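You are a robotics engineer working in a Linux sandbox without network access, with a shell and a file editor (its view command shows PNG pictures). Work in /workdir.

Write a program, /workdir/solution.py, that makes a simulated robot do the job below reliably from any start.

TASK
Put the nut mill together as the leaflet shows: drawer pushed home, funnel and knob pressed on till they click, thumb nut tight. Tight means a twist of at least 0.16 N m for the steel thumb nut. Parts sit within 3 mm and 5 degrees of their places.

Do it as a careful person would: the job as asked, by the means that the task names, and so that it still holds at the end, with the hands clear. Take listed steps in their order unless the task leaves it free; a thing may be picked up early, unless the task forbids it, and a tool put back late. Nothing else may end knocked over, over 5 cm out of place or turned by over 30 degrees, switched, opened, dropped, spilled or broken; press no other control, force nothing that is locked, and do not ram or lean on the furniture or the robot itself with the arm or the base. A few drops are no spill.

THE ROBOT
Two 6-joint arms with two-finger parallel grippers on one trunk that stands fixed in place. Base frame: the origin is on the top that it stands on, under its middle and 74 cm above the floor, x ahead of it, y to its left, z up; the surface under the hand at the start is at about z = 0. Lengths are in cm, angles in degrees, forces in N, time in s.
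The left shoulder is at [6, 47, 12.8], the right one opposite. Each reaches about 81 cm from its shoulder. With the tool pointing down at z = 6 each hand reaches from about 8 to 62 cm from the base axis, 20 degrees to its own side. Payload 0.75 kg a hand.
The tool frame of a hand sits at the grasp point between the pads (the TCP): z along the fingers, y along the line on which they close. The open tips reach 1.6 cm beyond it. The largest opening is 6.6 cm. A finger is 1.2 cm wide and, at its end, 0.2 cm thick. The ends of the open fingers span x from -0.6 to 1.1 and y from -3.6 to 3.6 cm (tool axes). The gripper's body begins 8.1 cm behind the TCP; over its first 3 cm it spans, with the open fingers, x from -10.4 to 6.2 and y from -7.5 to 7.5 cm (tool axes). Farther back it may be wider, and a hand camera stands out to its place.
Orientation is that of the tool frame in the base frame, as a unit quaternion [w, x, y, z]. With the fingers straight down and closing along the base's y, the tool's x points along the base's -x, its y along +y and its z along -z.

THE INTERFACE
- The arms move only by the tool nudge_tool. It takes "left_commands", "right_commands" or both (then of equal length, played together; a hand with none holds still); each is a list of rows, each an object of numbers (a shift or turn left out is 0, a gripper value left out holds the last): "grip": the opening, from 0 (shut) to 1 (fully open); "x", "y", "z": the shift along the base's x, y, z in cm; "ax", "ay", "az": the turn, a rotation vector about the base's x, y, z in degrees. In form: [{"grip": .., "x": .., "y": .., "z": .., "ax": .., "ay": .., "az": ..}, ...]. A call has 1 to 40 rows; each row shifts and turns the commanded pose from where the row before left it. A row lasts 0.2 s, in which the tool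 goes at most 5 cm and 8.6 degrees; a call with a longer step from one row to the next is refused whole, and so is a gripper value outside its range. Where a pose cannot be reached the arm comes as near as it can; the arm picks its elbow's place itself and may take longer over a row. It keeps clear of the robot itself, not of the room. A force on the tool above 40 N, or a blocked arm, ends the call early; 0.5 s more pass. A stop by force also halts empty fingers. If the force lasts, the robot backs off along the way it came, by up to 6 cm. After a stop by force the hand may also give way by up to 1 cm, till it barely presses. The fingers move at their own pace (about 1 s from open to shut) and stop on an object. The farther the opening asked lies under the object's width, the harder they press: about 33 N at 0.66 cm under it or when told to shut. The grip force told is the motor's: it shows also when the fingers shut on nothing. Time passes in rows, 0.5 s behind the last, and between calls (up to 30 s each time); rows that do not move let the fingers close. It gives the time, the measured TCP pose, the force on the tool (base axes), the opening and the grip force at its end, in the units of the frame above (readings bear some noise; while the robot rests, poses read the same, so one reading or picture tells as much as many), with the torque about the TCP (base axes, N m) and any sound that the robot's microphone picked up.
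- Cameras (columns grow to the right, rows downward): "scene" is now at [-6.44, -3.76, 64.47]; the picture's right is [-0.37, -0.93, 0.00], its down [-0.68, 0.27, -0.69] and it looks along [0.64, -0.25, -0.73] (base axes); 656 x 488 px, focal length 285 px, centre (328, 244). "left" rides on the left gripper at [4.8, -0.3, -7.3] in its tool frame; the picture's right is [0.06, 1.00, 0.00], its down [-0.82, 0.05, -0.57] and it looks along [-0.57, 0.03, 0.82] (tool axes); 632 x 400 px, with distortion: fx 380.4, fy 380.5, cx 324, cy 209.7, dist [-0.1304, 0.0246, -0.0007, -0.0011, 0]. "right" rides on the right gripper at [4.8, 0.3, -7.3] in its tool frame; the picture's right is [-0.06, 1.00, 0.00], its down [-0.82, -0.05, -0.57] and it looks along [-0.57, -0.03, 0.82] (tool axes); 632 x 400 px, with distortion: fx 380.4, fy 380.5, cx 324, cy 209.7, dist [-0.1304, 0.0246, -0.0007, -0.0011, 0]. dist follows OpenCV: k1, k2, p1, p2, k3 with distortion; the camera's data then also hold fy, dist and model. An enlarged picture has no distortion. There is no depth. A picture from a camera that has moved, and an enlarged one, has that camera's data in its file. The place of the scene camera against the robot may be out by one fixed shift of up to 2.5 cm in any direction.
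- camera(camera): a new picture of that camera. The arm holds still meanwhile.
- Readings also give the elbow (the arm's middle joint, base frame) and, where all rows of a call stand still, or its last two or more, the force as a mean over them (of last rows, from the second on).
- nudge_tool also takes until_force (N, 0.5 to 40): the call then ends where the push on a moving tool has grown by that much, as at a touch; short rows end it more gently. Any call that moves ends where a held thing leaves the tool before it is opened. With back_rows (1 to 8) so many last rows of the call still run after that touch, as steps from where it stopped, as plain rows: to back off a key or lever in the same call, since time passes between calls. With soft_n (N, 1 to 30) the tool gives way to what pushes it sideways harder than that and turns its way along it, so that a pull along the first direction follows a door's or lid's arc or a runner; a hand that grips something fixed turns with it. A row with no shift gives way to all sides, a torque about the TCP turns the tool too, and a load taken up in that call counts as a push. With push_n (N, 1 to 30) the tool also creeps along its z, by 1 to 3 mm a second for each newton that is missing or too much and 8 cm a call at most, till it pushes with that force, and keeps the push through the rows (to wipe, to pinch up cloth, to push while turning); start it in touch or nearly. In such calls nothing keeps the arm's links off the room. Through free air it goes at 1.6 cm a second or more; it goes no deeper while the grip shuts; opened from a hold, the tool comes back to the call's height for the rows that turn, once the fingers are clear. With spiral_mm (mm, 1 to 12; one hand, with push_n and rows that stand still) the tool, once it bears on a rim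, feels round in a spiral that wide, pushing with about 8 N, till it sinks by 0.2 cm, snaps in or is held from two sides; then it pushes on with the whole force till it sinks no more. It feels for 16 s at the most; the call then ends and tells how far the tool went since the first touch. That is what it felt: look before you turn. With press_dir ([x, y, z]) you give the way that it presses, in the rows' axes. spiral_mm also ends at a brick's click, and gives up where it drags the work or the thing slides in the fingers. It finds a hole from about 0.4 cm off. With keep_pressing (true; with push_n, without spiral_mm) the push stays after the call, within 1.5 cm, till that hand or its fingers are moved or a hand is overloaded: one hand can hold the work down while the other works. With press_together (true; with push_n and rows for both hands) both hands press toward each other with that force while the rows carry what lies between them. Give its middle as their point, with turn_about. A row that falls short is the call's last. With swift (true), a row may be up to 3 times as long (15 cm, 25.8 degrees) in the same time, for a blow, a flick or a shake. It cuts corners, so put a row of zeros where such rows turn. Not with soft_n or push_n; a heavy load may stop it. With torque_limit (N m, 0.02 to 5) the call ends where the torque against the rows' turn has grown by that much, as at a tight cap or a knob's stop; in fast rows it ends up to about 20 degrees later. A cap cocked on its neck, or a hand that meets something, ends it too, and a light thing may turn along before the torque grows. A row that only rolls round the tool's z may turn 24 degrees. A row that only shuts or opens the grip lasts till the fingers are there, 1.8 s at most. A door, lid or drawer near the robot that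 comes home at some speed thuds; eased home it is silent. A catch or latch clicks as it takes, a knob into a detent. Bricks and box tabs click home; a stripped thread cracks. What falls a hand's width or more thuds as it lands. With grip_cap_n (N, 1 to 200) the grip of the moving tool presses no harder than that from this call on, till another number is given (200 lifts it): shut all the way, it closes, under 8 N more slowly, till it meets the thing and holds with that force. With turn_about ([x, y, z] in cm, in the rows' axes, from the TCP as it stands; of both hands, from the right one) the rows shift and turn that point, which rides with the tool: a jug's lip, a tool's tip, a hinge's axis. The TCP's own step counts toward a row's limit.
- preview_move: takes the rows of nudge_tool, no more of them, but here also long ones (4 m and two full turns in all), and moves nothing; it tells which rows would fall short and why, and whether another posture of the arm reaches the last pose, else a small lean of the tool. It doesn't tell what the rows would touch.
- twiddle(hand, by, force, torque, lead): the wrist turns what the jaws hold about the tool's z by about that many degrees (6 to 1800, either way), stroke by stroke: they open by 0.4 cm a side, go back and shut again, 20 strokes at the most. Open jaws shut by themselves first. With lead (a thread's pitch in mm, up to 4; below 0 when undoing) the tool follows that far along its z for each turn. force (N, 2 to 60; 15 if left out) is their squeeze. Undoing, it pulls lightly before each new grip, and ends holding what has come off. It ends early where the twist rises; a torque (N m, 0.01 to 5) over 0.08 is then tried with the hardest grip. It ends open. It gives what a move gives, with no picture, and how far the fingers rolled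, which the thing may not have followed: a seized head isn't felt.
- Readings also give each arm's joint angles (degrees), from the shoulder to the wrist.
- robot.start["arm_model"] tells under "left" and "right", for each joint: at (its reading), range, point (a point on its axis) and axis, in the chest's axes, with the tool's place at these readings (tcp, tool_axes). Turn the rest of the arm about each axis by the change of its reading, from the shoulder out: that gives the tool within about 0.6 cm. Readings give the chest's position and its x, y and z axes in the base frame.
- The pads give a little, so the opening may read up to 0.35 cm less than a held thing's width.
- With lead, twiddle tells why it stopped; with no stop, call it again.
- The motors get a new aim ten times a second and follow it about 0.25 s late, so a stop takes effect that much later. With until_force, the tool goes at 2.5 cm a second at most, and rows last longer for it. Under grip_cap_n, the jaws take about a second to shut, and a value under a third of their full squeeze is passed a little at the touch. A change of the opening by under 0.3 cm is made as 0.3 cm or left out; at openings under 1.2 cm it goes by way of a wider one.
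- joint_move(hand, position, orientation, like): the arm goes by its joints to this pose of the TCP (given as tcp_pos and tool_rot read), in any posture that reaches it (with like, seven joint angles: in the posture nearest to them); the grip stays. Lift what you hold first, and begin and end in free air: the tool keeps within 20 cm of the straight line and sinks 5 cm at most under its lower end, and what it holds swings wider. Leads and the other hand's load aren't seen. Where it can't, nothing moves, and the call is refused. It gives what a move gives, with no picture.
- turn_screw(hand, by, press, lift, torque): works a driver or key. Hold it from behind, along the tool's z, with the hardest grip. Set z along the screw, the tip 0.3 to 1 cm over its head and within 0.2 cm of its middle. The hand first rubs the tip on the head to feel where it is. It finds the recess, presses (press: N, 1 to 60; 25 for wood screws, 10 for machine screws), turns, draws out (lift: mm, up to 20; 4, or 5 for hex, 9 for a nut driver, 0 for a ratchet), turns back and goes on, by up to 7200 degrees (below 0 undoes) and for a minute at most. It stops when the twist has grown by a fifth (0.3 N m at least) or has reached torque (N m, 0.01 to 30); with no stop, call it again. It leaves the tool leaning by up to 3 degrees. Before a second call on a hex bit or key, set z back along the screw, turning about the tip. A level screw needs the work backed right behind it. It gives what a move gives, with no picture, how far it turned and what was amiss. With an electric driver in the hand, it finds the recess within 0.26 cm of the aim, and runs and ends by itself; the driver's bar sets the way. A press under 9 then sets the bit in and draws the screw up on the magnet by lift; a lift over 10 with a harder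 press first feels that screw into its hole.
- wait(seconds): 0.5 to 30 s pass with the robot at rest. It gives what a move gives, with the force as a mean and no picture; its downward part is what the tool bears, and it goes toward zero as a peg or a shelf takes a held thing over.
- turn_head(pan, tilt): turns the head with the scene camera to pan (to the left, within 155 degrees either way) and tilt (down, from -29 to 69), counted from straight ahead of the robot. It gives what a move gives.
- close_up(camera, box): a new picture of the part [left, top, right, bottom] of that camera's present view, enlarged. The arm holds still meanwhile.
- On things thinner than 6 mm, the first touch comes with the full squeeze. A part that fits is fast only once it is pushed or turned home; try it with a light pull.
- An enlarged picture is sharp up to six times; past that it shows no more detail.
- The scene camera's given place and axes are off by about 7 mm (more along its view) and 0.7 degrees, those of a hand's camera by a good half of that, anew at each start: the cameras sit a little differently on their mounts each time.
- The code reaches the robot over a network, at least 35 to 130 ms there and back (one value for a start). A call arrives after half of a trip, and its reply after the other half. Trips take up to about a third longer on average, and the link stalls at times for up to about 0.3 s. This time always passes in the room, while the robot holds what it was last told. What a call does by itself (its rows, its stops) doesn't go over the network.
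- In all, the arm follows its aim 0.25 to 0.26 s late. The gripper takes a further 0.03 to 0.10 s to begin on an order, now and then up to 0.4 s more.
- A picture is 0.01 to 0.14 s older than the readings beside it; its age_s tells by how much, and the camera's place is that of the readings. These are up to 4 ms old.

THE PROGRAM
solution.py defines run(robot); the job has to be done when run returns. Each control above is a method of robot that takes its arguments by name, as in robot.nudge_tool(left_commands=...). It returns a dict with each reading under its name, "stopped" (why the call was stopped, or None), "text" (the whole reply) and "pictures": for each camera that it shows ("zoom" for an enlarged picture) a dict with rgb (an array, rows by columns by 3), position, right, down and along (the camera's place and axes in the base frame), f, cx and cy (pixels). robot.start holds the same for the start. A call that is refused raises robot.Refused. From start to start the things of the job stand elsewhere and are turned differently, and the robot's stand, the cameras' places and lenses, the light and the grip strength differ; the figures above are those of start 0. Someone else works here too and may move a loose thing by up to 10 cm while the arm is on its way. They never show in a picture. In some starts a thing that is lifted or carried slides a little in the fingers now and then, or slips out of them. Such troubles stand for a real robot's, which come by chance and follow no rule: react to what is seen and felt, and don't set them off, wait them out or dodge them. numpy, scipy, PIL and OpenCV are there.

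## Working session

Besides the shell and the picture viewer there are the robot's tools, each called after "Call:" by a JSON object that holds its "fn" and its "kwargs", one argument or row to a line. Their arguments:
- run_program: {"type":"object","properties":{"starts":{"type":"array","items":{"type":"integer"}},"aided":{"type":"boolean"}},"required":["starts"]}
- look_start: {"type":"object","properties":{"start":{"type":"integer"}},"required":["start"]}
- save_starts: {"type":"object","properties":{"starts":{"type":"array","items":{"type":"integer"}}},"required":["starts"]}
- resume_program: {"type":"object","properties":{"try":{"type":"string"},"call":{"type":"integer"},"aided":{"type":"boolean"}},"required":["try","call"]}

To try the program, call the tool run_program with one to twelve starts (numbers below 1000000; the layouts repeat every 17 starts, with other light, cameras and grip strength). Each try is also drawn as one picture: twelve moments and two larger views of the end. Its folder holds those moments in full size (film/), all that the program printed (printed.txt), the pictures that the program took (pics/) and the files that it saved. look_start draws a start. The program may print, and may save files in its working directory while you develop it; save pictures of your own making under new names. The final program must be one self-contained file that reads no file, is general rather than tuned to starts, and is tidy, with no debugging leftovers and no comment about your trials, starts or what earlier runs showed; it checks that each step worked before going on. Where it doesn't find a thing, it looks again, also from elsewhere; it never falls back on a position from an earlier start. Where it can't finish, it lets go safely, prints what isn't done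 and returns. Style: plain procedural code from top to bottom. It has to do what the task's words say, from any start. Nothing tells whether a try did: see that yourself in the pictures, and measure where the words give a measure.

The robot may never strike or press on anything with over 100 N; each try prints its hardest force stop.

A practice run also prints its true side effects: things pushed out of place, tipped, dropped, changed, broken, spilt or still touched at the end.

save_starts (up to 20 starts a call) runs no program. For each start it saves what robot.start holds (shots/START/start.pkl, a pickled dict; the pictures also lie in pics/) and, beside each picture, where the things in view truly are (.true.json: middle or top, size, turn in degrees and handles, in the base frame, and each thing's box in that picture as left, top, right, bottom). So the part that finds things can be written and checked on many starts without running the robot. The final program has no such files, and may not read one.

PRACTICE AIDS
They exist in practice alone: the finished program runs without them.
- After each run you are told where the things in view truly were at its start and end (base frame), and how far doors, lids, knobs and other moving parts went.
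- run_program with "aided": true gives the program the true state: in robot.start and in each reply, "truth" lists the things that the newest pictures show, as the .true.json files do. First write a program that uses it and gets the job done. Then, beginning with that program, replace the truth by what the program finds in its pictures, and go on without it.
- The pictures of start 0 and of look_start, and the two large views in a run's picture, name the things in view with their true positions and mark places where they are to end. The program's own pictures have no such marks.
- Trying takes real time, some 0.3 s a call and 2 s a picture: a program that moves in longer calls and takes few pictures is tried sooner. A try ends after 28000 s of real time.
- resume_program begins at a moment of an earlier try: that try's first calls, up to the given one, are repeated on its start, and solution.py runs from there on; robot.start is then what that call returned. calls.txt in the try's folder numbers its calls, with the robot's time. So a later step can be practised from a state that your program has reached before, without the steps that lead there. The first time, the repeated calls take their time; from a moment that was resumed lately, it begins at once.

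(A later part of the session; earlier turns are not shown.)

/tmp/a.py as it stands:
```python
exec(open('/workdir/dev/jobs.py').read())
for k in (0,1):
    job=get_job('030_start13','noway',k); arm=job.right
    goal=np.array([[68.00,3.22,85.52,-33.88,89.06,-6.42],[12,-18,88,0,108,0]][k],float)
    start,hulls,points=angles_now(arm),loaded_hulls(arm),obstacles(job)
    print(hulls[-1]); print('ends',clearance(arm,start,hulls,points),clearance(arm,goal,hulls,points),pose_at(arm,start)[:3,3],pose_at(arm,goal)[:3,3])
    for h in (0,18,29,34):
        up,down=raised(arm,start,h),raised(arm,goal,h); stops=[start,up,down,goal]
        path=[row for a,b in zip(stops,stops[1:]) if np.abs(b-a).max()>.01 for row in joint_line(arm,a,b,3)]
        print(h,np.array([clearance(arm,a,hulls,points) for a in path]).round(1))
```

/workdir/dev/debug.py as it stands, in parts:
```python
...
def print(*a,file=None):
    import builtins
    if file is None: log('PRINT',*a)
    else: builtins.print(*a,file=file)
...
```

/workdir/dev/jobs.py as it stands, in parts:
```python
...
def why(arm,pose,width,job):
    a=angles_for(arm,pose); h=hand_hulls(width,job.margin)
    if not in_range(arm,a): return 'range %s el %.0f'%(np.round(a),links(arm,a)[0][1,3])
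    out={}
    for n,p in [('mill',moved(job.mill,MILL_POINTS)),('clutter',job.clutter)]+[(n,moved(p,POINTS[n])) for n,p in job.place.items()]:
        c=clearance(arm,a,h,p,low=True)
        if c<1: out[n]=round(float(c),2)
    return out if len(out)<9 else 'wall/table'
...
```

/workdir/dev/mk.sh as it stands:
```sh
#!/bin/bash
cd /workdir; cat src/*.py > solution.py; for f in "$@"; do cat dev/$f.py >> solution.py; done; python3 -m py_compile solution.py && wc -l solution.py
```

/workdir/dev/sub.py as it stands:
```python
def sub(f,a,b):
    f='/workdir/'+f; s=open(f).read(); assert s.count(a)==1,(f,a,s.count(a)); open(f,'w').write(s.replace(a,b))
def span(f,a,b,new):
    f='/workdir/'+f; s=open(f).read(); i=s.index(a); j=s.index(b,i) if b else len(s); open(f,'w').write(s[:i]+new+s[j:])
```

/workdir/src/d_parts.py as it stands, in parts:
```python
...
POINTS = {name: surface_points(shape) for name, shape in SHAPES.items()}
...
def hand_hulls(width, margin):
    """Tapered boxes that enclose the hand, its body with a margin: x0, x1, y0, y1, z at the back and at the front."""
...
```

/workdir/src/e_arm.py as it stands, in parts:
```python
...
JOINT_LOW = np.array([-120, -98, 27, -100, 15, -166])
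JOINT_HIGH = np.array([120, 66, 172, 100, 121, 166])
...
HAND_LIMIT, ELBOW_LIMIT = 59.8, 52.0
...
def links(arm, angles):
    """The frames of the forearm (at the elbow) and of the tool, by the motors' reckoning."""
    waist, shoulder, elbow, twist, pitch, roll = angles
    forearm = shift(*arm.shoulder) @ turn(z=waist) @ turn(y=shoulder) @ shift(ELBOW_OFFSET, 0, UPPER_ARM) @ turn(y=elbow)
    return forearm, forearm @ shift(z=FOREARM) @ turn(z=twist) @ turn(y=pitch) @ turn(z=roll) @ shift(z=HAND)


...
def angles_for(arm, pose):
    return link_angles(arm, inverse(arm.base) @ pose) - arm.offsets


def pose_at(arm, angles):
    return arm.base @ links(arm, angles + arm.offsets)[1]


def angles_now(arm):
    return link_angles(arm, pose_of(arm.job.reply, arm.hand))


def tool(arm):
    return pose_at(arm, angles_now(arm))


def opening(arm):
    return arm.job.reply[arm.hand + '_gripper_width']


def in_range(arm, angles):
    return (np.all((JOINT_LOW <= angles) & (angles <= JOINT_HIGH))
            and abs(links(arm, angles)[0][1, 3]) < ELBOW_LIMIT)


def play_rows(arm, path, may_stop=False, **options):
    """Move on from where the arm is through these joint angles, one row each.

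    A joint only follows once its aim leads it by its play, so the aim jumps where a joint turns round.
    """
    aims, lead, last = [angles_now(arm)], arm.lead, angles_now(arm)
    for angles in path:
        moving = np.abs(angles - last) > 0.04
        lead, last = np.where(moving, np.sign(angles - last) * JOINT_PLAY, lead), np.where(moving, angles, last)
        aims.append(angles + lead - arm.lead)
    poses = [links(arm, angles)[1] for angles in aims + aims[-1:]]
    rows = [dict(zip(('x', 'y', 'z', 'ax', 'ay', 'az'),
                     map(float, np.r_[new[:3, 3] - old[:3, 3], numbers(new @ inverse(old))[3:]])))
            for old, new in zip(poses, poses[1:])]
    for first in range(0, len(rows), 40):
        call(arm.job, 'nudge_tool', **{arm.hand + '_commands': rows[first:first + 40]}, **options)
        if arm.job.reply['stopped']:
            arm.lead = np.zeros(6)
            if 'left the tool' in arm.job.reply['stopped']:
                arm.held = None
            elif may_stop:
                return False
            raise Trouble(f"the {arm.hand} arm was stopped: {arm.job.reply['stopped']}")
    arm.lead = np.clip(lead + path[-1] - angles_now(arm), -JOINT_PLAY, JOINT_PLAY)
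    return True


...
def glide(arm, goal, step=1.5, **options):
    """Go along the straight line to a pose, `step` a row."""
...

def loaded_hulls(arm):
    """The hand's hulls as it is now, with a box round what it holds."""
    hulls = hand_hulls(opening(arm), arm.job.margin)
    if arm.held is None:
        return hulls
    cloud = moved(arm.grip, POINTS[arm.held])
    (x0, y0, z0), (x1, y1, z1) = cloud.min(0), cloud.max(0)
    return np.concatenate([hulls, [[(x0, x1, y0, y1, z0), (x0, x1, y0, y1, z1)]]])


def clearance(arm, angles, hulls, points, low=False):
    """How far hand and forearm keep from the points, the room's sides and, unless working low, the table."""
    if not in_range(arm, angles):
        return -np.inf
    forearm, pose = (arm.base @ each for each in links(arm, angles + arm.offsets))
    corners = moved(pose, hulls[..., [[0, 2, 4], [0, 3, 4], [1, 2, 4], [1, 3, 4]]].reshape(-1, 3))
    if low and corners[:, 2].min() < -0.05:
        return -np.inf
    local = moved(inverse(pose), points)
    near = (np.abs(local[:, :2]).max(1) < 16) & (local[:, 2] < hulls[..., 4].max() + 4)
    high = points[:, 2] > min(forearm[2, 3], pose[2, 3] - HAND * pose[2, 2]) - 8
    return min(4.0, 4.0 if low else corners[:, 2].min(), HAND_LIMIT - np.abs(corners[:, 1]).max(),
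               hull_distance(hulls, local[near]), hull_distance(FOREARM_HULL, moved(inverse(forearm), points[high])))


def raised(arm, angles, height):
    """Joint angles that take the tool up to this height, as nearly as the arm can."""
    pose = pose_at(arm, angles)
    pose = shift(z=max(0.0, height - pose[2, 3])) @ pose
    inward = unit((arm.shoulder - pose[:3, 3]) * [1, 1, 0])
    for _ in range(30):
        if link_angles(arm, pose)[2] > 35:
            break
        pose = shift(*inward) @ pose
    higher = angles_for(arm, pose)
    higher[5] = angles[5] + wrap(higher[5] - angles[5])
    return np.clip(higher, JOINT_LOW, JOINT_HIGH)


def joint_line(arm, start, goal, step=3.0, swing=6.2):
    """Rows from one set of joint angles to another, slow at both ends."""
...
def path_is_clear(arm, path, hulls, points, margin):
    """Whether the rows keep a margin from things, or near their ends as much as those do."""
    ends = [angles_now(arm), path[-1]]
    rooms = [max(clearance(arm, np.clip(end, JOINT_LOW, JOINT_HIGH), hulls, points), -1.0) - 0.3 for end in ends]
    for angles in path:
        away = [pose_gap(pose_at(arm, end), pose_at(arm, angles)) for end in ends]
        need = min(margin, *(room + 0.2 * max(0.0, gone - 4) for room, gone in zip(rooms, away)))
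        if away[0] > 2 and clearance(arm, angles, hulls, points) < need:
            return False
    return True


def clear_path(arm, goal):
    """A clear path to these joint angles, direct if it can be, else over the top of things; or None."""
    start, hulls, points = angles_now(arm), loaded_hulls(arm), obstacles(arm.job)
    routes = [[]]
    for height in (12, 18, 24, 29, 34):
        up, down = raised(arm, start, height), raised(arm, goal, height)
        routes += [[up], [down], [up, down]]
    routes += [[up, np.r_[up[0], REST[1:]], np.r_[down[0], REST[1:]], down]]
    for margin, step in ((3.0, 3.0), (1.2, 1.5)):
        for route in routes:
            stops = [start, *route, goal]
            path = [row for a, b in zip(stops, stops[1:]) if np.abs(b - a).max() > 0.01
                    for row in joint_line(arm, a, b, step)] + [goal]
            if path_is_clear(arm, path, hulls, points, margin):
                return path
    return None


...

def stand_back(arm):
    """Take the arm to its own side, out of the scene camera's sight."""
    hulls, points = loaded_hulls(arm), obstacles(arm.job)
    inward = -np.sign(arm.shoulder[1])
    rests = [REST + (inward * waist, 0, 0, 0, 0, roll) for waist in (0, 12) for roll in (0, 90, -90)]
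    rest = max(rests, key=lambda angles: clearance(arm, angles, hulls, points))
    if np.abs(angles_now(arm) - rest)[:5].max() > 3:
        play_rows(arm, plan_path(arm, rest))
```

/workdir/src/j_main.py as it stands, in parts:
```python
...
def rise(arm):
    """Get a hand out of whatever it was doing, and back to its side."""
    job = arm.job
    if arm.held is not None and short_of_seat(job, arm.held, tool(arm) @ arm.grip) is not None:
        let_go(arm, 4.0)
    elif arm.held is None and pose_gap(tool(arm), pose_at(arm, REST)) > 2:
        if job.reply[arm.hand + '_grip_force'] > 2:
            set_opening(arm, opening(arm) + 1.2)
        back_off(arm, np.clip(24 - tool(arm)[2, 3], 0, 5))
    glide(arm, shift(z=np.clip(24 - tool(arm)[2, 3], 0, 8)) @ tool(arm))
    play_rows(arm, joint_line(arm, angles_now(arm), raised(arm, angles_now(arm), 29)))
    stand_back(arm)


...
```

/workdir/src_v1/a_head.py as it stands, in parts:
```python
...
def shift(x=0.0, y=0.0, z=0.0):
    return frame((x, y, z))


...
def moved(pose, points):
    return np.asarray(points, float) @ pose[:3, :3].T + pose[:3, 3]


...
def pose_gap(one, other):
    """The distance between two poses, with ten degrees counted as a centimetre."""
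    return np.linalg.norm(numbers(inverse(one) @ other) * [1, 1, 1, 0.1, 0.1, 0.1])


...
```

```bash
cd /workdir && python3 - <<'E'
exec(open('dev/sub.py').read())
span('src/e_arm.py','def in_range','def play_rows','''def overreach(arm, angles):
    """How far a joint is beyond its range, or the elbow too far out to the side."""
    return max(0.0, *(JOINT_LOW - angles), *(angles - JOINT_HIGH), abs(links(arm, angles)[0][1, 3]) - ELBOW_LIMIT)


''')
span('src/e_arm.py','def loaded_hulls','    forearm, pose = (arm.base','''def loaded_hulls(arm):
    """The hand's hulls as it is now, with boxes round the pieces of what it holds."""
    hulls = list(hand_hulls(opening(arm), arm.job.margin))
    if arm.held is not None:
        cloud = moved(arm.grip, POINTS[arm.held])
        cells = np.floor((cloud - cloud.min(0)) / 4) @ [1, 10, 100]
        for piece in (cloud[cells == cell] for cell in np.unique(cells)):
            (x0, y0, z0), (x1, y1, z1) = piece.min(0) - 0.1, piece.max(0) + 0.1
            hulls.append([(x0, x1, y0, y1, z0), (x0, x1, y0, y1, z1)])
    return np.array(hulls)


def clearance(arm, angles, hulls, points, low=False, leeway=0.0):
    """How far hand and forearm keep from the points, the room's sides and, unless working low, the table."""
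    if overreach(arm, angles) > leeway:
        return -np.inf
''')
span('src/e_arm.py','    for _ in range(30):\n        if link_angles','    higher[5] =','''    for _ in range(30):
        higher = angles_for(arm, pose)
        if higher[2] < 35:
            pose = shift(*inward) @ pose
        elif abs(links(arm, higher)[0][1, 3]) > ELBOW_LIMIT - 0.3:
            pose = shift(*-inward) @ pose
        else:
            break
''')
span('src/e_arm.py','    rooms = [max(clearance','def clear_path','''    leeway = overreach(arm, ends[0]) + 0.3
    rooms = [max(clearance(arm, end, hulls, points, leeway=leeway), -1.0) - 0.3 for end in ends]
    for angles in path:
        away = [pose_gap(pose_at(arm, end), pose_at(arm, angles)) for end in ends]
        need = min(margin, *(room + 0.2 * max(0.0, gone - 4) for room, gone in zip(rooms, away)))
        if away[0] > 2 and clearance(arm, angles, hulls, points, leeway=leeway) < need:
            return False
    return True


''')
sub('src/e_arm.py','for margin, step in ((3.0, 3.0), (1.2, 1.5)):','for margin, step in ((3.0, 3.0), (1.2, 1.5), (0.2, 1.0)):')
span('src/j_main.py','    glide(arm, shift(z=np.clip(24','    stand_back(arm)\n\n\ndef get_ready','''    path, low = [angles_now(arm)], tool(arm)[2, 3]
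    for height in (min(low + 4, 29), min(low + 8, 29), 29):
        path += joint_line(arm, path[-1], raised(arm, path[-1], height), 1.5)
    play_rows(arm, path)
''')
sub('dev/jobs.py','if not in_range(arm,a)','if overreach(arm,a)')
E
grep -n in_range src/*; dev/mk.sh; python3 /tmp/a.py; cat >> /tmp/a.py <<'E'
    t=time.time(); print(len(hulls), len(clear_path(arm,goal) or []), time.time()-t)
E
python3 /tmp/a.py | grep -E "^[0-9]+ [0-9]"; for s in 0 7 10 11 14 15 16; do grep " roll" runs/030_start$s/log.txt | awk '{printf "%s:%s ", $4,$5}'; echo; done
```

```text
2032 solution.py
[[ 3.16  3.85 -1.48 -0.03  7.31]
 [ 3.16  3.85 -1.48 -0.03  8.26]]
ends 4.0 1.953712284838872 [ 29.06 -32.52  12.59] [ 30.93 -15.73  26.43]
0 [ 4.   3.6  2.8  3.2  1.7  0.9 -0.2 -0.6  0.9  1.8  2. ]
18 [ 4.   4.   4.   4.   4.   4.   4.   2.7  1.1 -0.3  1.   1.8  2. ]
29 [4.  4.  4.  4.  4.  4.  4.  4.  4.  4.  4.  4.  4.  4.  3.7 3.7 3.  2.2 2. ]
34 [4.  4.  4.  4.  4.  4.  4.  4.  4.  4.  4.  4.  4.  4.  4.  4.  4.  4.  4.  4.  3.4 2.3 2. ]
[[ 3.16  3.85 -1.48 -0.03  7.31]
 [ 3.16  3.85 -1.48 -0.03  8.26]]
ends -inf 4.0 [ 29.25 -32.14  29.09] [ 30.82 -42.06  33.24]
0 [-inf   4.   4.   4.   4.   4.   4.   4.   4.   4.   4.   4.   4.   4.   4.   4.   4.   4.   4.]
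18 [-inf   4.   4.   4.   4.   4.   4.   4.   4.   4.   4.   4.   4.   4.   4.   4.   4.   4.   4.]
29 [-inf   4.   4.   4.   4.   4.   4.   4.   4.   4.   4.   4.   4.   4.   4.   4.   4.   4.   4.]
34 [-inf   4.   4.   4.   4.   4.   4.   4.   4.   4.   4.   4.   4.   4.   4.   4.   4.   4.   4.   4.   4.]
29 17 0.2913050651550293
29 16 0.025989294052124023
150:0.03 149:0.02 149:0.06 150:0.04 149:0.1 149:0.05 149:0.08 68:-0.32 -30:0.24 -29:0.24 -26:0.16 -25:0.15 -23:0.24 -22:0.3 -20:0.29 -19:0.32 -18:0.34 -16:0.35 -15:0.36 -13:0.35 -11:0.32 -10:0.39 -9:0.42 
150:0.06 149:0.07 149:0.07 150:0.04 148:0.07 149:0.1 149:0.05 54:-0.09 -30:0.2 -29:0.25 -27:0.24 -25:0.3 -24:0.28 -22:0.38 -21:0.32 -19:0.34 -18:0.36 -16:0.36 
150:0.1 150:0.06 149:0.06 150:0.01 149:0.03 148:0.07 149:0.05 64:-0.18 -30:0.19 -28:0.19 -27:0.2 -26:0.25 -24:0.22 -22:0.27 -21:0.28 -19:0.31 -18:0.27 -16:0.33 -15:0.35 -13:0.32 -12:0.34 -10:0.37 -9:0.36 
150:0.05 150:0.07 149:0.11 149:0.03 149:0.11 149:0.1 149:0.03 41:-0.14 -30:0.17 -28:0.2 -26:0.14 -24:0.09 -23:0.09 -21:0.2 -20:0.24 -19:0.26 -17:0.26 -16:0.29 -14:0.34 -13:0.33 -11:0.32 -10:0.34 -8:0.34 -7:0.32 -5:0.39 -5:0.45 
150:0.06 149:0.06 149:0.08 149:0.09 149:0.05 148:0.06 149:0.06 45:-0.26 -30:0.09 -29:0.14 -28:0.15 -26:0.16 -25:0.17 -23:0.26 -22:0.25 -21:0.23 -19:0.28 -17:0.26 -16:0.29 -14:0.28 -13:0.31 -11:0.32 -10:0.35 -8:0.34 -6:0.34 -5:0.33 -4:0.36 -2:0.42 
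150:0.07 150:0.05 149:-0.01 149:0.05 149:0.04 149:0.07 149:0.06 110:-0.21 -30:0.2 -28:0.22 -27:0.27 -25:0.29 -24:0.25 -22:0.3 -21:0.32 -19:0.32 -18:0.33 -16:0.35 -14:0.33 -13:0.34 -12:0.48 -11:0.44 
150:0.05 150:0.02 149:0.07 150:0.02 149:0.0 149:0.04 149:0.05 54:-0.17 -30:0.21 -29:0.27 -27:0.3 -26:0.3 -24:0.32 -23:0.34 -21:0.34 -20:0.3 -18:0.37 -17:0.43 
```

```bash
cd /workdir && cat dev/slips.py; for r in runs/029* runs/030* runs/028*; do awk -v r=$(basename $r) '/take (left|right)/{t=$3" "$4} /PRINT.*left the tool/{print r, $1, t}' $r/log.txt; done
```

```text
import glob,pickle,sys
for d in sorted(sum((glob.glob('/workdir/runs/%s*'%a) for a in sys.argv[1:]),[])):
    f=open(d+'/calls.pkl','rb'); C=[]
    while 1:
        try: C.append(pickle.load(f))
        except EOFError: break
    for i,(c,k,r) in enumerate(C):
        if r.get('stopped') and 'left the tool' in r['stopped']:
            h='left' if 'left_commands' in k else 'right'
            p=[x[2] for x in C[:i] if h+'_tcp_pos' in x[2]][-1]
            print(d[-11:],i+1,h,len(k[h+'_commands']),r['stopped'][:17],p[h+'_tcp_pos'],r[h+'_tcp_pos'],p[h+'_gripper_width'],r[h+'_gripper_width'],[l for l in r['text'].split('\n') if l.startswith('heard')])
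029_start1 [269] left ring
029_start4 [212] right ring
030_start10 [197] left ring
030_start10 [474] right nut
030_start11 [488] right washer
030_start13 [338] right funnel
030_start16 [328] right cone
028_start1 [93] right cone
028_start5 [248] right ring
```

```bash
cd /workdir && python3 dev/slips.py 028 029 030; grep -A14 "^\[328\] PRINT" runs/030_start16/log.txt | cut -c1-170;  grep -A12 "^\[488\] PRINT" runs/030_start11/log.txt | cut -c1-170; grep -A12 "^\[474\] PRINT" runs/030_start10/log.txt | cut -c1-170
```

```text
/028_start1 93 right 6 stopped in row 6  [14.84, -10.6, 6.62] [14.82, -10.74, 12.8] 1.99 0.0 []
/028_start5 248 right 6 stopped in row 6  [15.11, 0.84, 3.5] [15.11, 0.89, 9.73] 5.54 0.0 []
/029_start1 269 left 15 stopped in row 6  [49.47, 11.8, 10.14] [38.11, 3.7, 8.64] 5.49 0.0 []
/029_start4 212 right 2 stopped in row 2  [11.96, -9.04, 4.92] [12.29, -8.66, 4.89] 5.54 0.0 []
030_start10 197 left 6 stopped in row 5  [42.62, 13.92, 3.34] [42.47, 13.79, 9.01] 5.5 0.0 []
030_start10 474 right 19 stopped in row 9  [32.83, -34.89, 8.31] [33.31, -34.53, 24.09] 2.9 0.0 ['heard: thud']
030_start11 488 right 22 stopped in row 14 [24.82, -40.48, 8.52] [36.26, -22.04, 20.89] 2.41 0.0 ['heard: thud']
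030_start13 338 right 6 stopped in row 6  [36.94, -33.65, 6.27] [36.89, -33.35, 13.03] 0.2 0.0 []
030_start16 328 right 6 stopped in row 6  [43.86, -3.64, 6.61] [43.75, -3.72, 12.3] 2.0 0.0 []
[328] PRINT Trying again: the right arm was stopped: stopped in row 6 (right hand): the held thing left the tool; the commanded pose is now the measured one.
[331] nudge_tool TEXT None ['right hand out of reach, approached as far as the arm can: row 6 (row 6: the arm is stretched; short by 0.7 cm and 0.0 degrees)']
[336] mill scene True 0.94 685 0.00 -0.00 0.01 o 37
[338] mill scene True 0.93 685 -0.00 0.00 0.00 o 38
[338] SEAT cone None sup 0.23 0.00 0.00 0.00 0.00 0.00 0.00 true ('8.50 13.07 -7.70 24.00', 0) o 39
[348] spot scene 340 cpu 11 ['funnel 0.81@341(40,-40)', 'washer 0.52@342(30,24)', 'crank 0.94@343(4,-32)', 'knob 0.91@344(25,-45)', 'nut 0.93@345(15,-6)', 'washer 0.92@34
[348] clutter 2938 o 41
[348] ===== cone t 611.6 514
[348] take right cone cost 1.0 [ 46.  40.  61.  10.  69. -43.]
[351] fit_near cone 0.76 436 -0.03 -0.08 -0.00 1.09 o 42
[353]  settle True 0 -0.07 0.10 0.28
[357]  advance True 4 -0.21 -0.20 -0.48 F -4.30 -5.20 0.70 
[360]  settle False 3 -0.02 -0.10 -0.65
[363] grip cone w 2.0 0.84 350 -0.04 0.01 0.01 1.66 -1.00 7.17 o 43
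[365] grip cone w 2.0 0.81 345 0.00 0.00 -0.03 0.48 -0.51 1.85 o 44
[488] PRINT Trying again: the right arm was stopped: stopped in row 14 (right hand): the held thing left the tool; the commanded pose is now the measured one.
[490]   g -0.04 0.01 -0.22 z 22.33 F -2 -2 -2 w 1.19
[491]   g 0.03 0.00 -0.21 z 22.34 F -5 -4 -5 w 1.19
[494]   g 0.00 0.00 0.00 z 33.33 F -0 -0 -0 w 6.61
[496] mill scene True 0.9 684 -0.00 0.00 0.00 o 60
[497] mill scene True 0.91 683 -0.00 0.00 0.00 o 61
[497] SEAT washer None sup 0.26 0.00 0.00 0.00 0.00 0.00 0.00 true ('-2.43 -16.76 -16.36 -111.00', 0) o 62
[503] spot scene 499 cpu 3 ['knob 0.93@501(18,-30)', 'nut 0.86@502(44,-43)', 'washer 0.88@503(36,-27)'] missing [] o 63
[503] clutter 2817 o 64
[503] ===== washer t 869.9 723
[503] take right washer cost 0.0 [ 34.  14. 114.   1.  52. -13.]
[506] fit_near washer 0.66 525 0.11 0.04 0.07 0.00 o 65
[508]   g -0.20 0.06 -0.13 z 1.99 F 1 2 4 w 4.21
[474] PRINT Trying again: the right arm was stopped: stopped in row 9 (right hand): the held thing left the tool; the commanded pose is now the measured one.
[476]   g -0.07 -0.03 -0.09 z 22.46 F -6 -3 -5 w 1.2
[477]   g -0.03 -0.00 -0.02 z 22.53 F -4 -2 -5 w 1.2
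[480]   g 0.00 0.00 0.00 z 32.05 F -1 1 -1 w 6.6
[482] mill scene True 0.95 699 -0.00 0.00 -0.00 o 63
[483] mill scene True 0.95 699 -0.00 0.00 -0.00 o 64
[483] SEAT nut None sup 0.31 0.00 0.00 0.00 0.00 0.00 0.00 true ('-4.88 -12.72 -17.20 84.00', 0) o 65
[489] spot scene 485 cpu 2 ['knob 0.97@487(28,-43)', 'nut 0.94@489(30,-31)'] missing [] o 66
[489] clutter 2875 o 67
[489] ===== nut t 803.7 696
[489] relay nut right 15.00 -6.00 180 margin 0.6
[489] take right nut cost 1.0 [ 23.  -0. 137.  23.  41.  96.]
[492] fit_near nut 0.91 277 0.18 0.08 -0.01 0.00 o 68
```

```bash
cd /workdir && dev/mk.sh debug hooks
```

```text
2194 solution.py
```

Call:
{"fn": "run_program", "kwargs": {
  "starts": [17,18,19,20,21,22,23,25,26,29,30,31],
  "aided": true
}}

```text
start 17: the program ran to its end; ended at 1082 s after 656 calls; force stops 0; side effects: none; picture: runs/031_start17/film.png
truly, at the start (base frame, cm): red mill body middle [33.6, -17.5, 9.2], turned -94.0 degrees; wooden mill drawer middle [28.9, 3.1, 2.3], turned -100.0 degrees; toothed ring middle [47.5, 10.5, 1.5], turned -2.0 degrees; brass bush middle [32.3, 13.6, 0.5], turned -131.0 degrees; grinding cone middle [37.2, 14.9, 4.3], turned -84.0 degrees; iron crank middle [25.3, -36.6, 1.1], turned -56.0 degrees; black washer middle [43.5, -4.6, 0.4], turned -29.0 degrees; cream feed funnel middle [40.2, -34.2, 3.2], turned 100.0 degrees; wooden crank knob middle [39.2, -48.7, 1.6], turned 163.0 degrees; steel thumb nut middle [19.1, -26.2, 0.8], turned -89.0 degrees; green hopper lid middle [29.5, 23.0, 1.6], turned 90.0 degrees; hopper middle [44.5, 33.0, 3.9], turned 90.0 degrees; leaflet middle [61.5, -15.9, 13.3], turned -89.0 degrees; green portion slide middle [29.5, 35.3, 1.6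], turned 0.0 degrees; steel spout middle [38.7, 42.7, 2.0], turned 90.0 degrees
truly, at the end (base frame, cm): red mill body middle [33.6, -17.6, 9.2], turned -94.0 degrees; wooden mill drawer middle [35.5, -17.7, 3.7], turned -94.0 degrees; toothed ring middle [37.5, -17.9, 9.0], turned -96.0 degrees; grinding cone middle [37.5, -17.8, 12.0], turned -95.0 degrees; iron crank middle [37.2, -21.9, 15.8], turned -95.0 degrees; black washer middle [37.5, -17.9, 16.8], turned 1.0 degrees; cream feed funnel middle [37.5, -17.8, 10.7], turned 97.0 degrees; wooden crank knob middle [36.8, -26.5, 16.9], turned -172.0 degrees; steel thumb nut middle [37.5, -17.8, 18.0], turned -112.0 degrees; long sleeve middle [46.0, 46.5, 5.6], turned 90.0 degrees; steel spout middle [38.7, 42.7, 2.0], turned 90.0 degrees; green portion slide middle [29.5, 35.3, 1.6], turned 0.0 degrees; filler base middle [27.5, 55.5, 8.7], turned -90.0 degrees; hopper middle [44.5, 33.0, 3.9], turned 90.0 degrees; long sleeve middle [46.0, 64.5, 5.6], turned 90.0 degrees; peg board middle [46.0, 55.5, 1.5], turned -90.0 degrees

start 18: the program ran to its end; ended at 1125 s after 683 calls; force stops 0; side effects: none; picture: runs/031_start18/film.png
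truly, at the start (base frame, cm): red mill body middle [32.1, -17.0, 9.2], turned -90.0 degrees; wooden mill drawer middle [18.5, 2.3, 2.3], turned -122.0 degrees; toothed ring middle [49.3, 12.0, 1.5], turned 171.0 degrees; brass bush middle [39.4, 0.1, 0.5], turned 114.0 degrees; grinding cone middle [14.8, -10.9, 4.3], turned 179.0 degrees; iron crank middle [46.9, -15.4, 1.1], turned 89.0 degrees; black washer middle [4.2, -32.4, 0.4], turned 139.0 degrees; cream feed funnel middle [36.5, -33.2, 3.2], turned 90.0 degrees; wooden crank knob middle [33.3, -48.3, 1.6], turned -88.0 degrees; steel thumb nut middle [11.8, -16.8, 0.8], turned 129.0 degrees; long sleeve middle [46.0, 46.5, 5.6], turned 90.0 degrees; steel spout middle [38.7, 42.7, 2.0], turned 90.0 degrees; hopper middle [44.5, 33.0, 3.9], turned 90.0 degrees; long sleeve middle [46.0, 64.5, 5.6], turned 90.0 degrees; peg board middle [46.0, 55.5, 1.5], turned -90.0 degrees; green portion slide middle [29.5, 35.3, 1.6], turned 0.0 degrees
truly, at the end (base frame, cm): red mill body middle [32.1, -17.0, 9.2], turned -90.0 degrees; wooden mill drawer middle [34.0, -17.0, 3.7], turned -90.0 degrees; toothed ring middle [36.0, -17.0, 9.0], turned 90.0 degrees; grinding cone middle [36.0, -17.0, 12.0], turned 179.0 degrees; iron crank middle [36.0, -21.1, 15.8], turned -91.0 degrees; black washer middle [36.1, -17.0, 16.8], turned 114.0 degrees; cream feed funnel middle [36.0, -17.0, 10.7], turned 91.0 degrees; wooden crank knob middle [35.9, -25.7, 16.9], turned -58.0 degrees; steel thumb nut middle [36.0, -17.0, 18.0], turned 111.0 degrees; long sleeve middle [46.0, 46.5, 5.6], turned 90.0 degrees; steel spout middle [38.7, 42.7, 2.0], turned 90.0 degrees; filler base middle [27.5, 55.5, 8.7], turned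 -90.0 degrees; green portion slide middle [29.5, 35.3, 1.6], turned 0.0 degrees; hopper middle [44.5, 33.0, 3.9], turned 90.0 degrees; peg board middle [46.0, 55.5, 1.5], turned -90.0 degrees; leaflet middle [61.9, 55.5, 13.3], turned -90.0 degrees

start 19: the program ran to its end; ended at 1099 s after 680 calls; force stops 0; side effects: none; picture: runs/031_start19/film.png
truly, at the start (base frame, cm): red mill body middle [32.1, -16.2, 9.2], turned -92.0 degrees; wooden mill drawer middle [15.1, 4.4, 2.3], turned 177.0 degrees; toothed ring middle [38.3, 11.2, 1.5], turned 21.0 degrees; brass bush middle [46.4, -11.0, 0.5], turned 135.0 degrees; grinding cone middle [46.0, 16.8, 4.3], turned 15.0 degrees; iron crank middle [21.3, -34.1, 1.1], turned 97.0 degrees; black washer middle [35.8, -0.2, 0.4], turned -89.0 degrees; cream feed funnel middle [42.8, -37.6, 3.2], turned -164.0 degrees; wooden crank knob middle [11.5, -15.2, 1.6], turned 119.0 degrees; steel thumb nut middle [33.7, -49.4, 0.8], turned -30.0 degrees; green hopper lid middle [29.5, 23.0, 1.6], turned 90.0 degrees; hopper middle [44.5, 33.0, 3.9], turned 90.0 degrees; leaflet middle [61.4, -20.8, 13.3], turned -90.0 degrees; green portion slide middle [29.5, 35.3, 1.6], turned 0.0 degrees; steel spout middle [38.7, 42.7, 2.0], turned 90.0 degrees; long sleeve middle [46.0, 46.5, 5.6], turned 90.0 degrees
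truly, at the end (base frame, cm): red mill body middle [32.1, -16.2, 9.2], turned -92.0 degrees; wooden mill drawer middle [34.1, -16.4, 3.7], turned -92.0 degrees; toothed ring middle [36.0, -16.4, 9.0], turned -92.0 degrees; grinding cone middle [36.0, -16.3, 12.0], turned -2.0 degrees; iron crank middle [35.9, -20.5, 15.8], turned -92.0 degrees; black washer middle [36.0, -16.4, 16.8], turned -102.0 degrees; cream feed funnel middle [36.0, -16.3, 10.7], turned -150.0 degrees; wooden crank knob middle [35.7, -25.0, 16.9], turned 47.0 degrees; steel thumb nut middle [36.0, -16.3, 18.0], turned 28.0 degrees; long sleeve middle [46.0, 46.5, 5.6], turned 90.0 degrees; steel spout middle [38.7, 42.7, 2.0], turned 90.0 degrees; green portion slide middle [29.5, 35.3, 1.6], turned 0.0 degrees; hopper middle [44.5, 33.0, 3.9], turned 90.0 degrees; filler base middle [27.5, 55.5, 8.7], turned -90.0 degrees; green hopper lid middle [29.5, 23.0, 1.6], turned 90.0 degrees; peg board middle [46.0, 55.5, 1.5], turned -90.0 degrees

start 20: the program ran to its end; ended at 1115 s after 663 calls; force stops 0; side effects: none; picture: runs/031_start20/film.png
truly, at the start (base frame, cm): red mill body middle [31.7, -15.1, 9.2], turned -78.0 degrees; wooden mill drawer middle [21.6, 5.3, 2.3], turned 49.0 degrees; toothed ring middle [36.8, 1.3, 1.5], turned -167.0 degrees; brass bush middle [40.7, 8.7, 0.5], turned -11.0 degrees; grinding cone middle [35.5, 11.0, 4.3], turned 12.0 degrees; iron crank middle [22.4, -32.4, 1.1], turned 95.0 degrees; black washer middle [14.4, -35.4, 0.4], turned -5.0 degrees; cream feed funnel middle [37.5, -37.5, 3.2], turned -7.0 degrees; wooden crank knob middle [24.2, -41.9, 1.6], turned 138.0 degrees; steel thumb nut middle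 [12.5, -22.4, 0.8], turned -167.0 degrees; long sleeve middle [46.0, 46.5, 5.6], turned 90.0 degrees; steel spout middle [38.7, 42.7, 2.0], turned 90.0 degrees; hopper middle [44.5, 33.0, 3.9], turned 90.0 degrees; peg board middle [46.0, 55.5, 1.5], turned -90.0 degrees; green portion slide middle [29.5, 35.3, 1.6], turned 0.0 degrees; long sleeve middle [46.0, 64.5, 5.6], turned 90.0 degrees
truly, at the end (base frame, cm): red mill body middle [31.7, -15.1, 9.2], turned -78.0 degrees; wooden mill drawer middle [33.6, -14.6, 3.7], turned -78.0 degrees; toothed ring middle [35.5, -14.3, 9.0], turned 102.0 degrees; brass bush middle [35.5, -14.2, 7.2], turned 65.0 degrees; grinding cone middle [35.5, -14.2, 12.0], turned 12.0 degrees; iron crank middle [36.4, -18.3, 15.8], turned -78.0 degrees; black washer middle [35.6, -14.3, 16.8], turned 20.0 degrees; cream feed funnel middle [35.5, -14.2, 10.7], turned -2.0 degrees; wooden crank knob middle [37.3, -22.7, 16.9], turned 138.0 degrees; steel thumb nut middle [35.5, -14.2, 18.0], turned 163.0 degrees; long sleeve middle [46.0, 46.5, 5.6], turned 90.0 degrees; steel spout middle [38.7, 42.7, 2.0], turned 90.0 degrees; filler base middle [27.5, 55.5, 8.7], turned -90.0 degrees; green portion slide middle [29.5, 35.3, 1.6], turned 0.0 degrees; hopper middle [44.5, 33.0, 3.9], turned 90.0 degrees; long sleeve middle [46.0, 64.5, 5.6], turned 90.0 degrees

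start 21: the program ran to its end; ended at 871 s after 378 calls; force stops 0; side effects: none; picture: runs/031_start21/film.png
truly, at the start (base frame, cm): red mill body middle [33.5, -15.9, 9.2], turned -88.0 degrees; wooden mill drawer middle [29.6, -0.5, 2.3], turned -90.0 degrees; toothed ring middle [44.5, -0.1, 1.5], turned 130.0 degrees; brass bush middle [33.0, 8.3, 0.5], turned -160.0 degrees; grinding cone middle [43.5, 13.2, 4.3], turned -122.0 degrees; iron crank middle [37.4, -48.8, 1.1], turned 1.0 degrees; black washer middle [46.2, -29.2, 0.4], turned 152.0 degrees; cream feed funnel middle [34.6, -37.3, 3.2], turned 106.0 degrees; wooden crank knob middle [13.3, -32.3, 1.6], turned -89.0 degrees; steel thumb nut middle [18.2, -27.5, 0.8], turned 20.0 degrees; green hopper lid middle [29.5, 23.0, 1.6], turned 90.0 degrees; hopper middle [44.5, 33.0, 3.9], turned 90.0 degrees; leaflet middle [61.2, -19.4, 13.3], turned -90.0 degrees; green portion slide middle [29.5, 35.3, 1.6], turned 0.0 degrees; steel spout middle [38.7, 42.7, 2.0], turned 90.0 degrees
truly, at the end (base frame, cm): red mill body middle [33.5, -15.9, 9.2], turned -88.0 degrees; wooden mill drawer middle [35.4, -15.8, 3.7], turned -88.0 degrees; toothed ring middle [48.4, 6.5, 1.5], turned 130.0 degrees; brass bush middle [37.4, -15.8, 7.2], turned 113.0 degrees; grinding cone middle [43.5, 13.2, 4.3], turned -122.0 degrees; iron crank middle [37.4, -48.8, 1.1], turned 1.0 degrees; black washer middle [46.2, -29.2, 0.4], turned 152.0 degrees; cream feed funnel middle [34.6, -37.3, 3.2], turned 106.0 degrees; wooden crank knob middle [13.3, -32.3, 1.6], turned -89.0 degrees; steel thumb nut middle [18.2, -27.5, 0.8], turned 20.0 degrees; long sleeve middle [46.0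, 46.5, 5.6], turned 90.0 degrees; steel spout middle [38.7, 42.7, 2.0], turned 90.0 degrees; filler base middle [27.5, 55.5, 8.7], turned -90.0 degrees; green portion slide middle [29.5, 35.3, 1.6], turned 0.0 degrees; hopper middle [44.5, 33.0, 3.9], turned 90.0 degrees; long sleeve middle [46.0, 64.5, 5.6], turned 90.0 degrees

start 22: the program ran to its end; ended at 1076 s after 666 calls; force stops 0; side effects: none; picture: runs/031_start22/film.png
truly, at the start (base frame, cm): red mill body middle [30.8, -16.1, 9.2], turned -88.0 degrees; wooden mill drawer middle [35.7, 0.6, 2.3], turned -94.0 degrees; toothed ring middle [22.4, 12.0, 1.5], turned 11.0 degrees; brass bush middle [46.0, -0.1, 0.5], turned -173.0 degrees; grinding cone middle [35.4, 11.2, 4.3], turned 16.0 degrees; iron crank middle [34.3, -51.3, 1.1], turned 162.0 degrees; black washer middle [9.6, -25.9, 0.4], turned 43.0 degrees; cream feed funnel middle [38.9, -39.9, 3.2], turned 99.0 degrees; wooden crank knob middle [25.6, -35.6, 1.6], turned -14.0 degrees; steel thumb nut middle [24.9, -28.0, 0.8], turned 144.0 degrees; long sleeve middle [46.0, 46.5, 5.6], turned 90.0 degrees; steel spout middle [38.7, 42.7, 2.0], turned 90.0 degrees; hopper middle [44.5, 33.0, 3.9], turned 90.0 degrees; long sleeve middle [46.0, 64.5, 5.6], turned 90.0 degrees; peg board middle [46.0, 55.5, 1.5], turned -90.0 degrees; green portion slide middle [29.5, 35.3, 1.6], turned 0.0 degrees
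truly, at the end (base frame, cm): red mill body middle [30.8, -16.1, 9.2], turned -88.0 degrees; wooden mill drawer middle [32.8, -16.0, 3.7], turned -88.0 degrees; toothed ring middle [34.7, -16.0, 9.0], turned -88.0 degrees; grinding cone middle [34.7, -16.0, 12.0], turned 3.0 degrees; iron crank middle [34.9, -20.1, 15.8], turned -87.0 degrees; black washer middle [34.8, -16.0, 16.8], turned 20.0 degrees; cream feed funnel middle [34.7, -16.0, 10.7], turned 121.0 degrees; wooden crank knob middle [35.1, -24.6, 16.9], turned -21.0 degrees; steel thumb nut middle [34.7, -16.0, 18.0], turned 105.0 degrees; long sleeve middle [46.0, 46.5, 5.6], turned 90.0 degrees; steel spout middle [38.7, 42.7, 2.0], turned 90.0 degrees; filler base middle [27.5, 55.5, 8.7], turned -90.0 degrees; green portion slide middle [29.5, 35.3, 1.6], turned 0.0 degrees; hopper middle [44.5, 33.0, 3.9], turned 90.0 degrees; peg board middle [46.0, 55.5, 1.5], turned -90.0 degrees; leaflet middle [61.9, 55.5, 13.3], turned -90.0 degrees

start 23: the program ran to its end; ended at 1015 s after 613 calls; force stops 0; side effects: none; picture: runs/031_start23/film.png
truly, at the start (base frame, cm): red mill body middle [26.6, -17.6, 9.2], turned -94.0 degrees; wooden mill drawer middle [20.2, -0.1, 2.3], turned 87.0 degrees; toothed ring middle [37.7, -0.6, 1.5], turned -41.0 degrees; grinding cone middle [30.2, 10.0, 4.3], turned 104.0 degrees; iron crank middle [20.8, -39.1, 1.1], turned 161.0 degrees; black washer middle [12.5, -31.0, 0.4], turned -46.0 degrees; cream feed funnel middle [36.0, -38.5, 3.2], turned 71.0 degrees; wooden crank knob middle [6.7, -21.9, 1.6], turned 51.0 degrees; steel thumb nut middle [23.8, -32.1, 0.8], turned -74.0 degrees; long sleeve middle [41.0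, 46.5, 5.6], turned 90.0 degrees; steel spout middle [33.7, 42.7, 2.0], turned 90.0 degrees; hopper middle [39.5, 33.0, 3.9], turned 90.0 degrees; peg board middle [41.0, 55.5, 1.5], turned -90.0 degrees; leaflet middle [56.9, 55.5, 13.3], turned -90.0 degrees; long sleeve middle [41.0, 64.5, 5.6], turned 90.0 degrees; green portion slide middle [24.5, 35.3, 1.6], turned 0.0 degrees
truly, at the end (base frame, cm): red mill body middle [26.6, -17.6, 9.2], turned -94.0 degrees; wooden mill drawer middle [28.6, -17.8, 3.7], turned -94.0 degrees; toothed ring middle [30.5, -17.9, 9.0], turned -94.0 degrees; brass bush middle [30.5, -17.9, 7.2], turned -15.0 degrees; grinding cone middle [30.6, -17.9, 12.0], turned 86.0 degrees; iron crank middle [30.3, -22.0, 15.8], turned -94.0 degrees; black washer middle [30.6, -17.9, 16.8], turned -73.0 degrees; cream feed funnel middle [30.5, -17.9, 10.7], turned 86.0 degrees; wooden crank knob middle [30.1, -26.6, 16.9], turned -4.0 degrees; steel thumb nut middle [30.5, -17.9, 18.0], turned -17.0 degrees; long sleeve middle [41.0, 46.5, 5.6], turned 90.0 degrees; steel spout middle [33.7, 42.7, 2.0], turned 90.0 degrees; hopper middle [39.5, 33.0, 3.9], turned 90.0 degrees; green portion slide middle [24.5, 35.3, 1.6], turned 0.0 degrees; filler base middle [22.5, 55.5, 8.7], turned -90.0 degrees; peg board middle [41.0, 55.5, 1.5], turned -90.0 degrees

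start 25: the program ran to its end; ended at 1472 s after 1085 calls; force stops 0; side effects: mill drawer is still touched; picture: runs/031_start25/film.png
truly, at the start (base frame, cm): red mill body middle [28.8, -13.3, 9.2], turned -87.0 degrees; wooden mill drawer middle [16.2, 4.5, 2.3], turned 95.0 degrees; toothed ring middle [32.1, 1.0, 1.5], turned 83.0 degrees; brass bush middle [16.4, 14.5, 0.5], turned 53.0 degrees; grinding cone middle [30.2, 9.4, 4.3], turned 39.0 degrees; iron crank middle [27.1, -28.8, 1.1], turned -90.0 degrees; black washer middle [25.2, -40.2, 0.4], turned 157.0 degrees; cream feed funnel middle [38.5, -35.8, 3.2], turned 111.0 degrees; wooden crank knob middle [9.7, -15.4, 1.6], turned 137.0 degrees; steel thumb nut middle [8.1, -31.3, 0.8], turned 116.0 degrees; green hopper lid middle [24.5, 23.0, 1.6], turned 90.0 degrees; leaflet middle [56.9, -17.0, 13.3], turned -90.0 degrees; hopper middle [39.5, 33.0, 3.9], turned 90.0 degrees; green portion slide middle [24.5, 35.3, 1.6], turned 0.0 degrees
truly, at the end (base frame, cm): red mill body middle [28.8, -13.3, 9.2], turned -87.0 degrees; wooden mill drawer middle [33.6, -43.3, 32.4], turned -2.0 degrees; toothed ring middle [32.1, 1.0, 1.5], turned 83.0 degrees; brass bush middle [16.4, 14.5, 0.5], turned 53.0 degrees; grinding cone middle [30.2, 9.4, 4.3], turned 39.0 degrees; iron crank middle [23.8, -30.0, 1.1], turned -150.0 degrees; black washer middle [25.2, -40.2, 0.4], turned 157.0 degrees; cream feed funnel middle [38.5, -35.8, 3.2], turned 111.0 degrees; wooden crank knob middle [14.8, -27.1, 1.6], turned 137.0 degrees; steel thumb nut middle [8.1, -31.3, 0.8], turned 116.0 degrees; long sleeve middle [41.0, 46.5, 5.6], turned 90.0 degrees; steel spout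 middle [33.7, 42.7, 2.0], turned 90.0 degrees; hopper middle [39.5, 33.0, 3.9], turned 90.0 degrees; long sleeve middle [41.0, 64.5, 5.6], turned 90.0 degrees; green portion slide middle [24.5, 35.3, 1.6], turned 0.0 degrees; filler base middle [22.5, 55.5, 8.7], turned -90.0 degrees

start 26: the program ran to its end; ended at 1192 s after 748 calls; force stops 0; side effects: none; picture: runs/031_start26/film.png
truly, at the start (base frame, cm): red mill body middle [34.4, -21.2, 9.2], turned -99.0 degrees; wooden mill drawer middle [28.5, 0.4, 2.3], turned 46.0 degrees; toothed ring middle [44.7, -5.1, 1.5], turned -103.0 degrees; brass bush middle [15.6, -13.6, 0.5], turned -22.0 degrees; grinding cone middle [41.1, 10.5, 4.3], turned -83.0 degrees; iron crank middle [29.8, -37.3, 1.1], turned -9.0 degrees; black washer middle [19.6, -12.5, 0.4], turned -86.0 degrees; cream feed funnel middle [43.0, -39.7, 3.2], turned 92.0 degrees; wooden crank knob middle [18.1, -32.8, 1.6], turned -126.0 degrees; steel thumb nut middle [18.2, -26.6, 0.8], turned -147.0 degrees; long sleeve middle [46.0, 41.5, 5.6], turned 90.0 degrees; long sleeve middle [46.0, 59.5, 5.6], turned 90.0 degrees; steel spout middle [38.7, 37.7, 2.0], turned 90.0 degrees; peg board middle [46.0, 50.5, 1.5], turned -90.0 degrees; leaflet middle [61.9, 50.5, 13.3], turned -90.0 degrees; filler base middle [27.5, 50.5, 8.7], turned -90.0 degrees
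truly, at the end (base frame, cm): red mill body middle [34.4, -21.2, 9.2], turned -99.0 degrees; wooden mill drawer middle [36.4, -21.5, 3.7], turned -99.0 degrees; toothed ring middle [38.3, -21.8, 9.0], turned -99.0 degrees; brass bush middle [38.3, -21.8, 7.2], turned -64.0 degrees; grinding cone middle [38.3, -21.8, 12.0], turned -99.0 degrees; iron crank middle [37.6, -25.8, 15.8], turned -99.0 degrees; black washer middle [38.3, -21.9, 16.8], turned -126.0 degrees; cream feed funnel middle [38.3, -21.8, 10.7], turned 97.0 degrees; wooden crank knob middle [36.9, -30.3, 16.9], turned -142.0 degrees; steel thumb nut middle [38.3, -21.8, 18.0], turned -146.0 degrees; long sleeve middle [46.0, 41.5, 5.6], turned 90.0 degrees; filler base middle [27.5, 50.5, 8.7], turned -90.0 degrees; steel spout middle [38.7, 37.7, 2.0], turned 90.0 degrees; green portion slide middle [29.5, 30.3, 1.6], turned 0.0 degrees; peg board middle [46.0, 50.5, 1.5], turned -90.0 degrees; hopper middle [44.5, 28.0, 3.9], turned 90.0 degrees

start 29: the program ran to its end; ended at 2119 s after 1256 calls; force stops 0; side effects: none; picture: runs/031_start29/film.png
truly, at the start (base frame, cm): red mill body middle [33.2, -18.1, 9.2], turned -89.0 degrees; wooden mill drawer middle [21.2, 2.2, 2.3], turned -173.0 degrees; toothed ring middle [43.6, -3.0, 1.5], turned -95.0 degrees; brass bush middle [37.6, 11.0, 0.5], turned 136.0 degrees; grinding cone middle [43.9, 18.0, 4.3], turned 19.0 degrees; iron crank middle [47.7, -46.7, 1.1], turned -175.0 degrees; black washer middle [48.4, -12.9, 0.4], turned -111.0 degrees; cream feed funnel middle [42.0, -35.8, 3.2], turned 82.0 degrees; wooden crank knob middle [48.1, -22.0, 1.6], turned -130.0 degrees; steel thumb nut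 middle [14.0, -35.0, 0.8], turned 77.0 degrees; green hopper lid middle [29.5, 23.0, 1.6], turned 90.0 degrees; hopper middle [44.5, 33.0, 3.9], turned 90.0 degrees; leaflet middle [61.9, -17.0, 13.3], turned -90.0 degrees; green portion slide middle [29.5, 35.3, 1.6], turned 0.0 degrees; steel spout middle [38.7, 42.7, 2.0], turned 90.0 degrees
truly, at the end (base frame, cm): red mill body middle [33.1, -18.1, 9.2], turned -89.0 degrees; wooden mill drawer middle [35.1, -18.0, 3.7], turned -89.0 degrees; toothed ring middle [37.0, -18.0, 9.0], turned 91.0 degrees; brass bush middle [37.0, -17.9, 7.2], turned 65.0 degrees; grinding cone middle [37.0, -18.0, 12.0], turned 0.0 degrees; iron crank middle [47.7, -46.7, 1.1], turned -175.0 degrees; black washer middle [6.8, -12.1, 0.4], turned -171.0 degrees; cream feed funnel middle [28.9, -36.9, 4.6], turned 119.0 degrees; wooden crank knob middle [15.6, -9.2, 1.6], turned -75.0 degrees; steel thumb nut middle [14.0, -35.0, 0.8], turned 77.0 degrees; long sleeve middle [46.0, 46.5, 5.6], turned 90.0 degrees; steel spout middle [38.7, 42.7, 2.0], turned 90.0 degrees; filler base middle [27.5, 55.5, 8.7], turned -90.0 degrees; green portion slide middle [29.5, 35.3, 1.6], turned 0.0 degrees; hopper middle [44.5, 33.0, 3.9], turned 90.0 degrees; long sleeve middle [46.0, 64.5, 5.6], turned 90.0 degrees

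start 30: the program ran to its end; ended at 1036 s after 637 calls; force stops 0; side effects: none; picture: runs/031_start30/film.png
truly, at the start (base frame, cm): red mill body middle [32.1, -17.0, 9.2], turned -90.0 degrees; wooden mill drawer middle [31.1, -1.7, 2.3], turned -84.0 degrees; toothed ring middle [44.0, -3.6, 1.5], turned -84.0 degrees; brass bush middle [18.6, 3.1, 0.5], turned -56.0 degrees; grinding cone middle [25.5, 9.3, 4.3], turned -131.0 degrees; iron crank middle [26.0, -36.7, 1.1], turned 138.0 degrees; black washer middle [13.3, -10.0, 0.4], turned -127.0 degrees; cream feed funnel middle [42.1, -35.1, 3.2], turned 2.0 degrees; wooden crank knob middle [7.0, -20.0, 1.6], turned 151.0 degrees; steel thumb nut middle [47.3, -21.8, 0.8], turned 125.0 degrees; green hopper lid middle [29.5, 23.0, 1.6], turned 90.0 degrees; hopper middle [44.5, 33.0, 3.9], turned 90.0 degrees; green portion slide middle [29.5, 35.3, 1.6], turned 0.0 degrees; leaflet middle [61.8, -18.6, 13.3], turned -91.0 degrees
truly, at the end (base frame, cm): red mill body middle [32.1, -17.0, 9.2], turned -90.0 degrees; wooden mill drawer middle [34.1, -17.1, 3.7], turned -90.0 degrees; toothed ring middle [36.0, -17.0, 9.0], turned 90.0 degrees; grinding cone middle [36.0, -17.0, 12.0], turned 179.0 degrees; iron crank middle [36.0, -21.1, 15.8], turned -91.0 degrees; black washer middle [36.1, -17.0, 16.8], turned -144.0 degrees; cream feed funnel middle [36.0, -17.0, 10.7], turned -1.0 degrees; wooden crank knob middle [36.0, -25.6, 16.9], turned 81.0 degrees; steel thumb nut middle [36.0, -17.0, 18.0], turned 169.0 degrees; long sleeve middle [46.0, 46.5, 5.6], turned 90.0 degrees; steel spout middle [38.7, 42.7, 2.0], turned 90.0 degrees; filler base middle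 [27.5, 55.5, 8.7], turned -90.0 degrees; green portion slide middle [29.5, 35.3, 1.6], turned 0.0 degrees; hopper middle [44.5, 33.0, 3.9], turned 90.0 degrees; long sleeve middle [46.0, 64.5, 5.6], turned 90.0 degrees; peg board middle [46.0, 55.5, 1.5], turned -90.0 degrees

start 31: the program ran to its end; ended at 1241 s after 737 calls; force stops 0; side effects: none; picture: runs/031_start31/film.png
truly, at the start (base frame, cm): red mill body middle [32.9, -17.8, 9.2], turned -88.0 degrees; wooden mill drawer middle [18.2, 1.3, 2.3], turned -115.0 degrees; toothed ring middle [45.5, 4.0, 1.5], turned -32.0 degrees; grinding cone middle [41.2, 12.0, 4.3], turned -20.0 degrees; iron crank middle [11.9, -17.3, 1.1], turned -76.0 degrees; black washer middle [47.9, -17.6, 0.4], turned 35.0 degrees; cream feed funnel middle [38.6, -39.1, 3.2], turned 100.0 degrees; wooden crank knob middle [23.5, -51.2, 1.6], turned 80.0 degrees; steel thumb nut middle [27.9, -37.3, 0.8], turned -135.0 degrees; green hopper lid middle [29.5, 23.0, 1.6], turned 90.0 degrees; leaflet middle [61.9, -17.0, 13.3], turned -90.0 degrees; hopper middle [44.5, 33.0, 3.9], turned 90.0 degrees; green portion slide middle [29.5, 35.3, 1.6], turned 0.0 degrees
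truly, at the end (base frame, cm): red mill body middle [32.9, -17.8, 9.2], turned -88.0 degrees; wooden mill drawer middle [34.9, -17.6, 3.7], turned -88.0 degrees; toothed ring middle [36.8, -17.6, 9.0], turned -88.0 degrees; brass bush middle [36.8, -17.7, 7.2], turned -24.0 degrees; grinding cone middle [36.8, -17.7, 12.0], turned -88.0 degrees; iron crank middle [36.9, -21.8, 15.8], turned -88.0 degrees; black washer middle [36.8, -17.7, 16.8], turned 147.0 degrees; cream feed funnel middle [36.8, -17.7, 10.7], turned 119.0 degrees; wooden crank knob middle [37.1, -26.3, 16.9], turned 72.0 degrees; steel thumb nut middle [36.8, -17.7, 18.0], turned -134.0 degrees; long sleeve middle [46.0, 46.5, 5.6], turned 90.0 degrees; steel spout middle [38.7, 42.7, 2.0], turned 90.0 degrees; filler base middle [27.5, 55.5, 8.7], turned -90.0 degrees; green portion slide middle [29.5, 35.3, 1.6], turned 0.0 degrees; hopper middle [44.5, 33.0, 3.9], turned 90.0 degrees; long sleeve middle [46.0, 64.5, 5.6], turned 90.0 degrees
```

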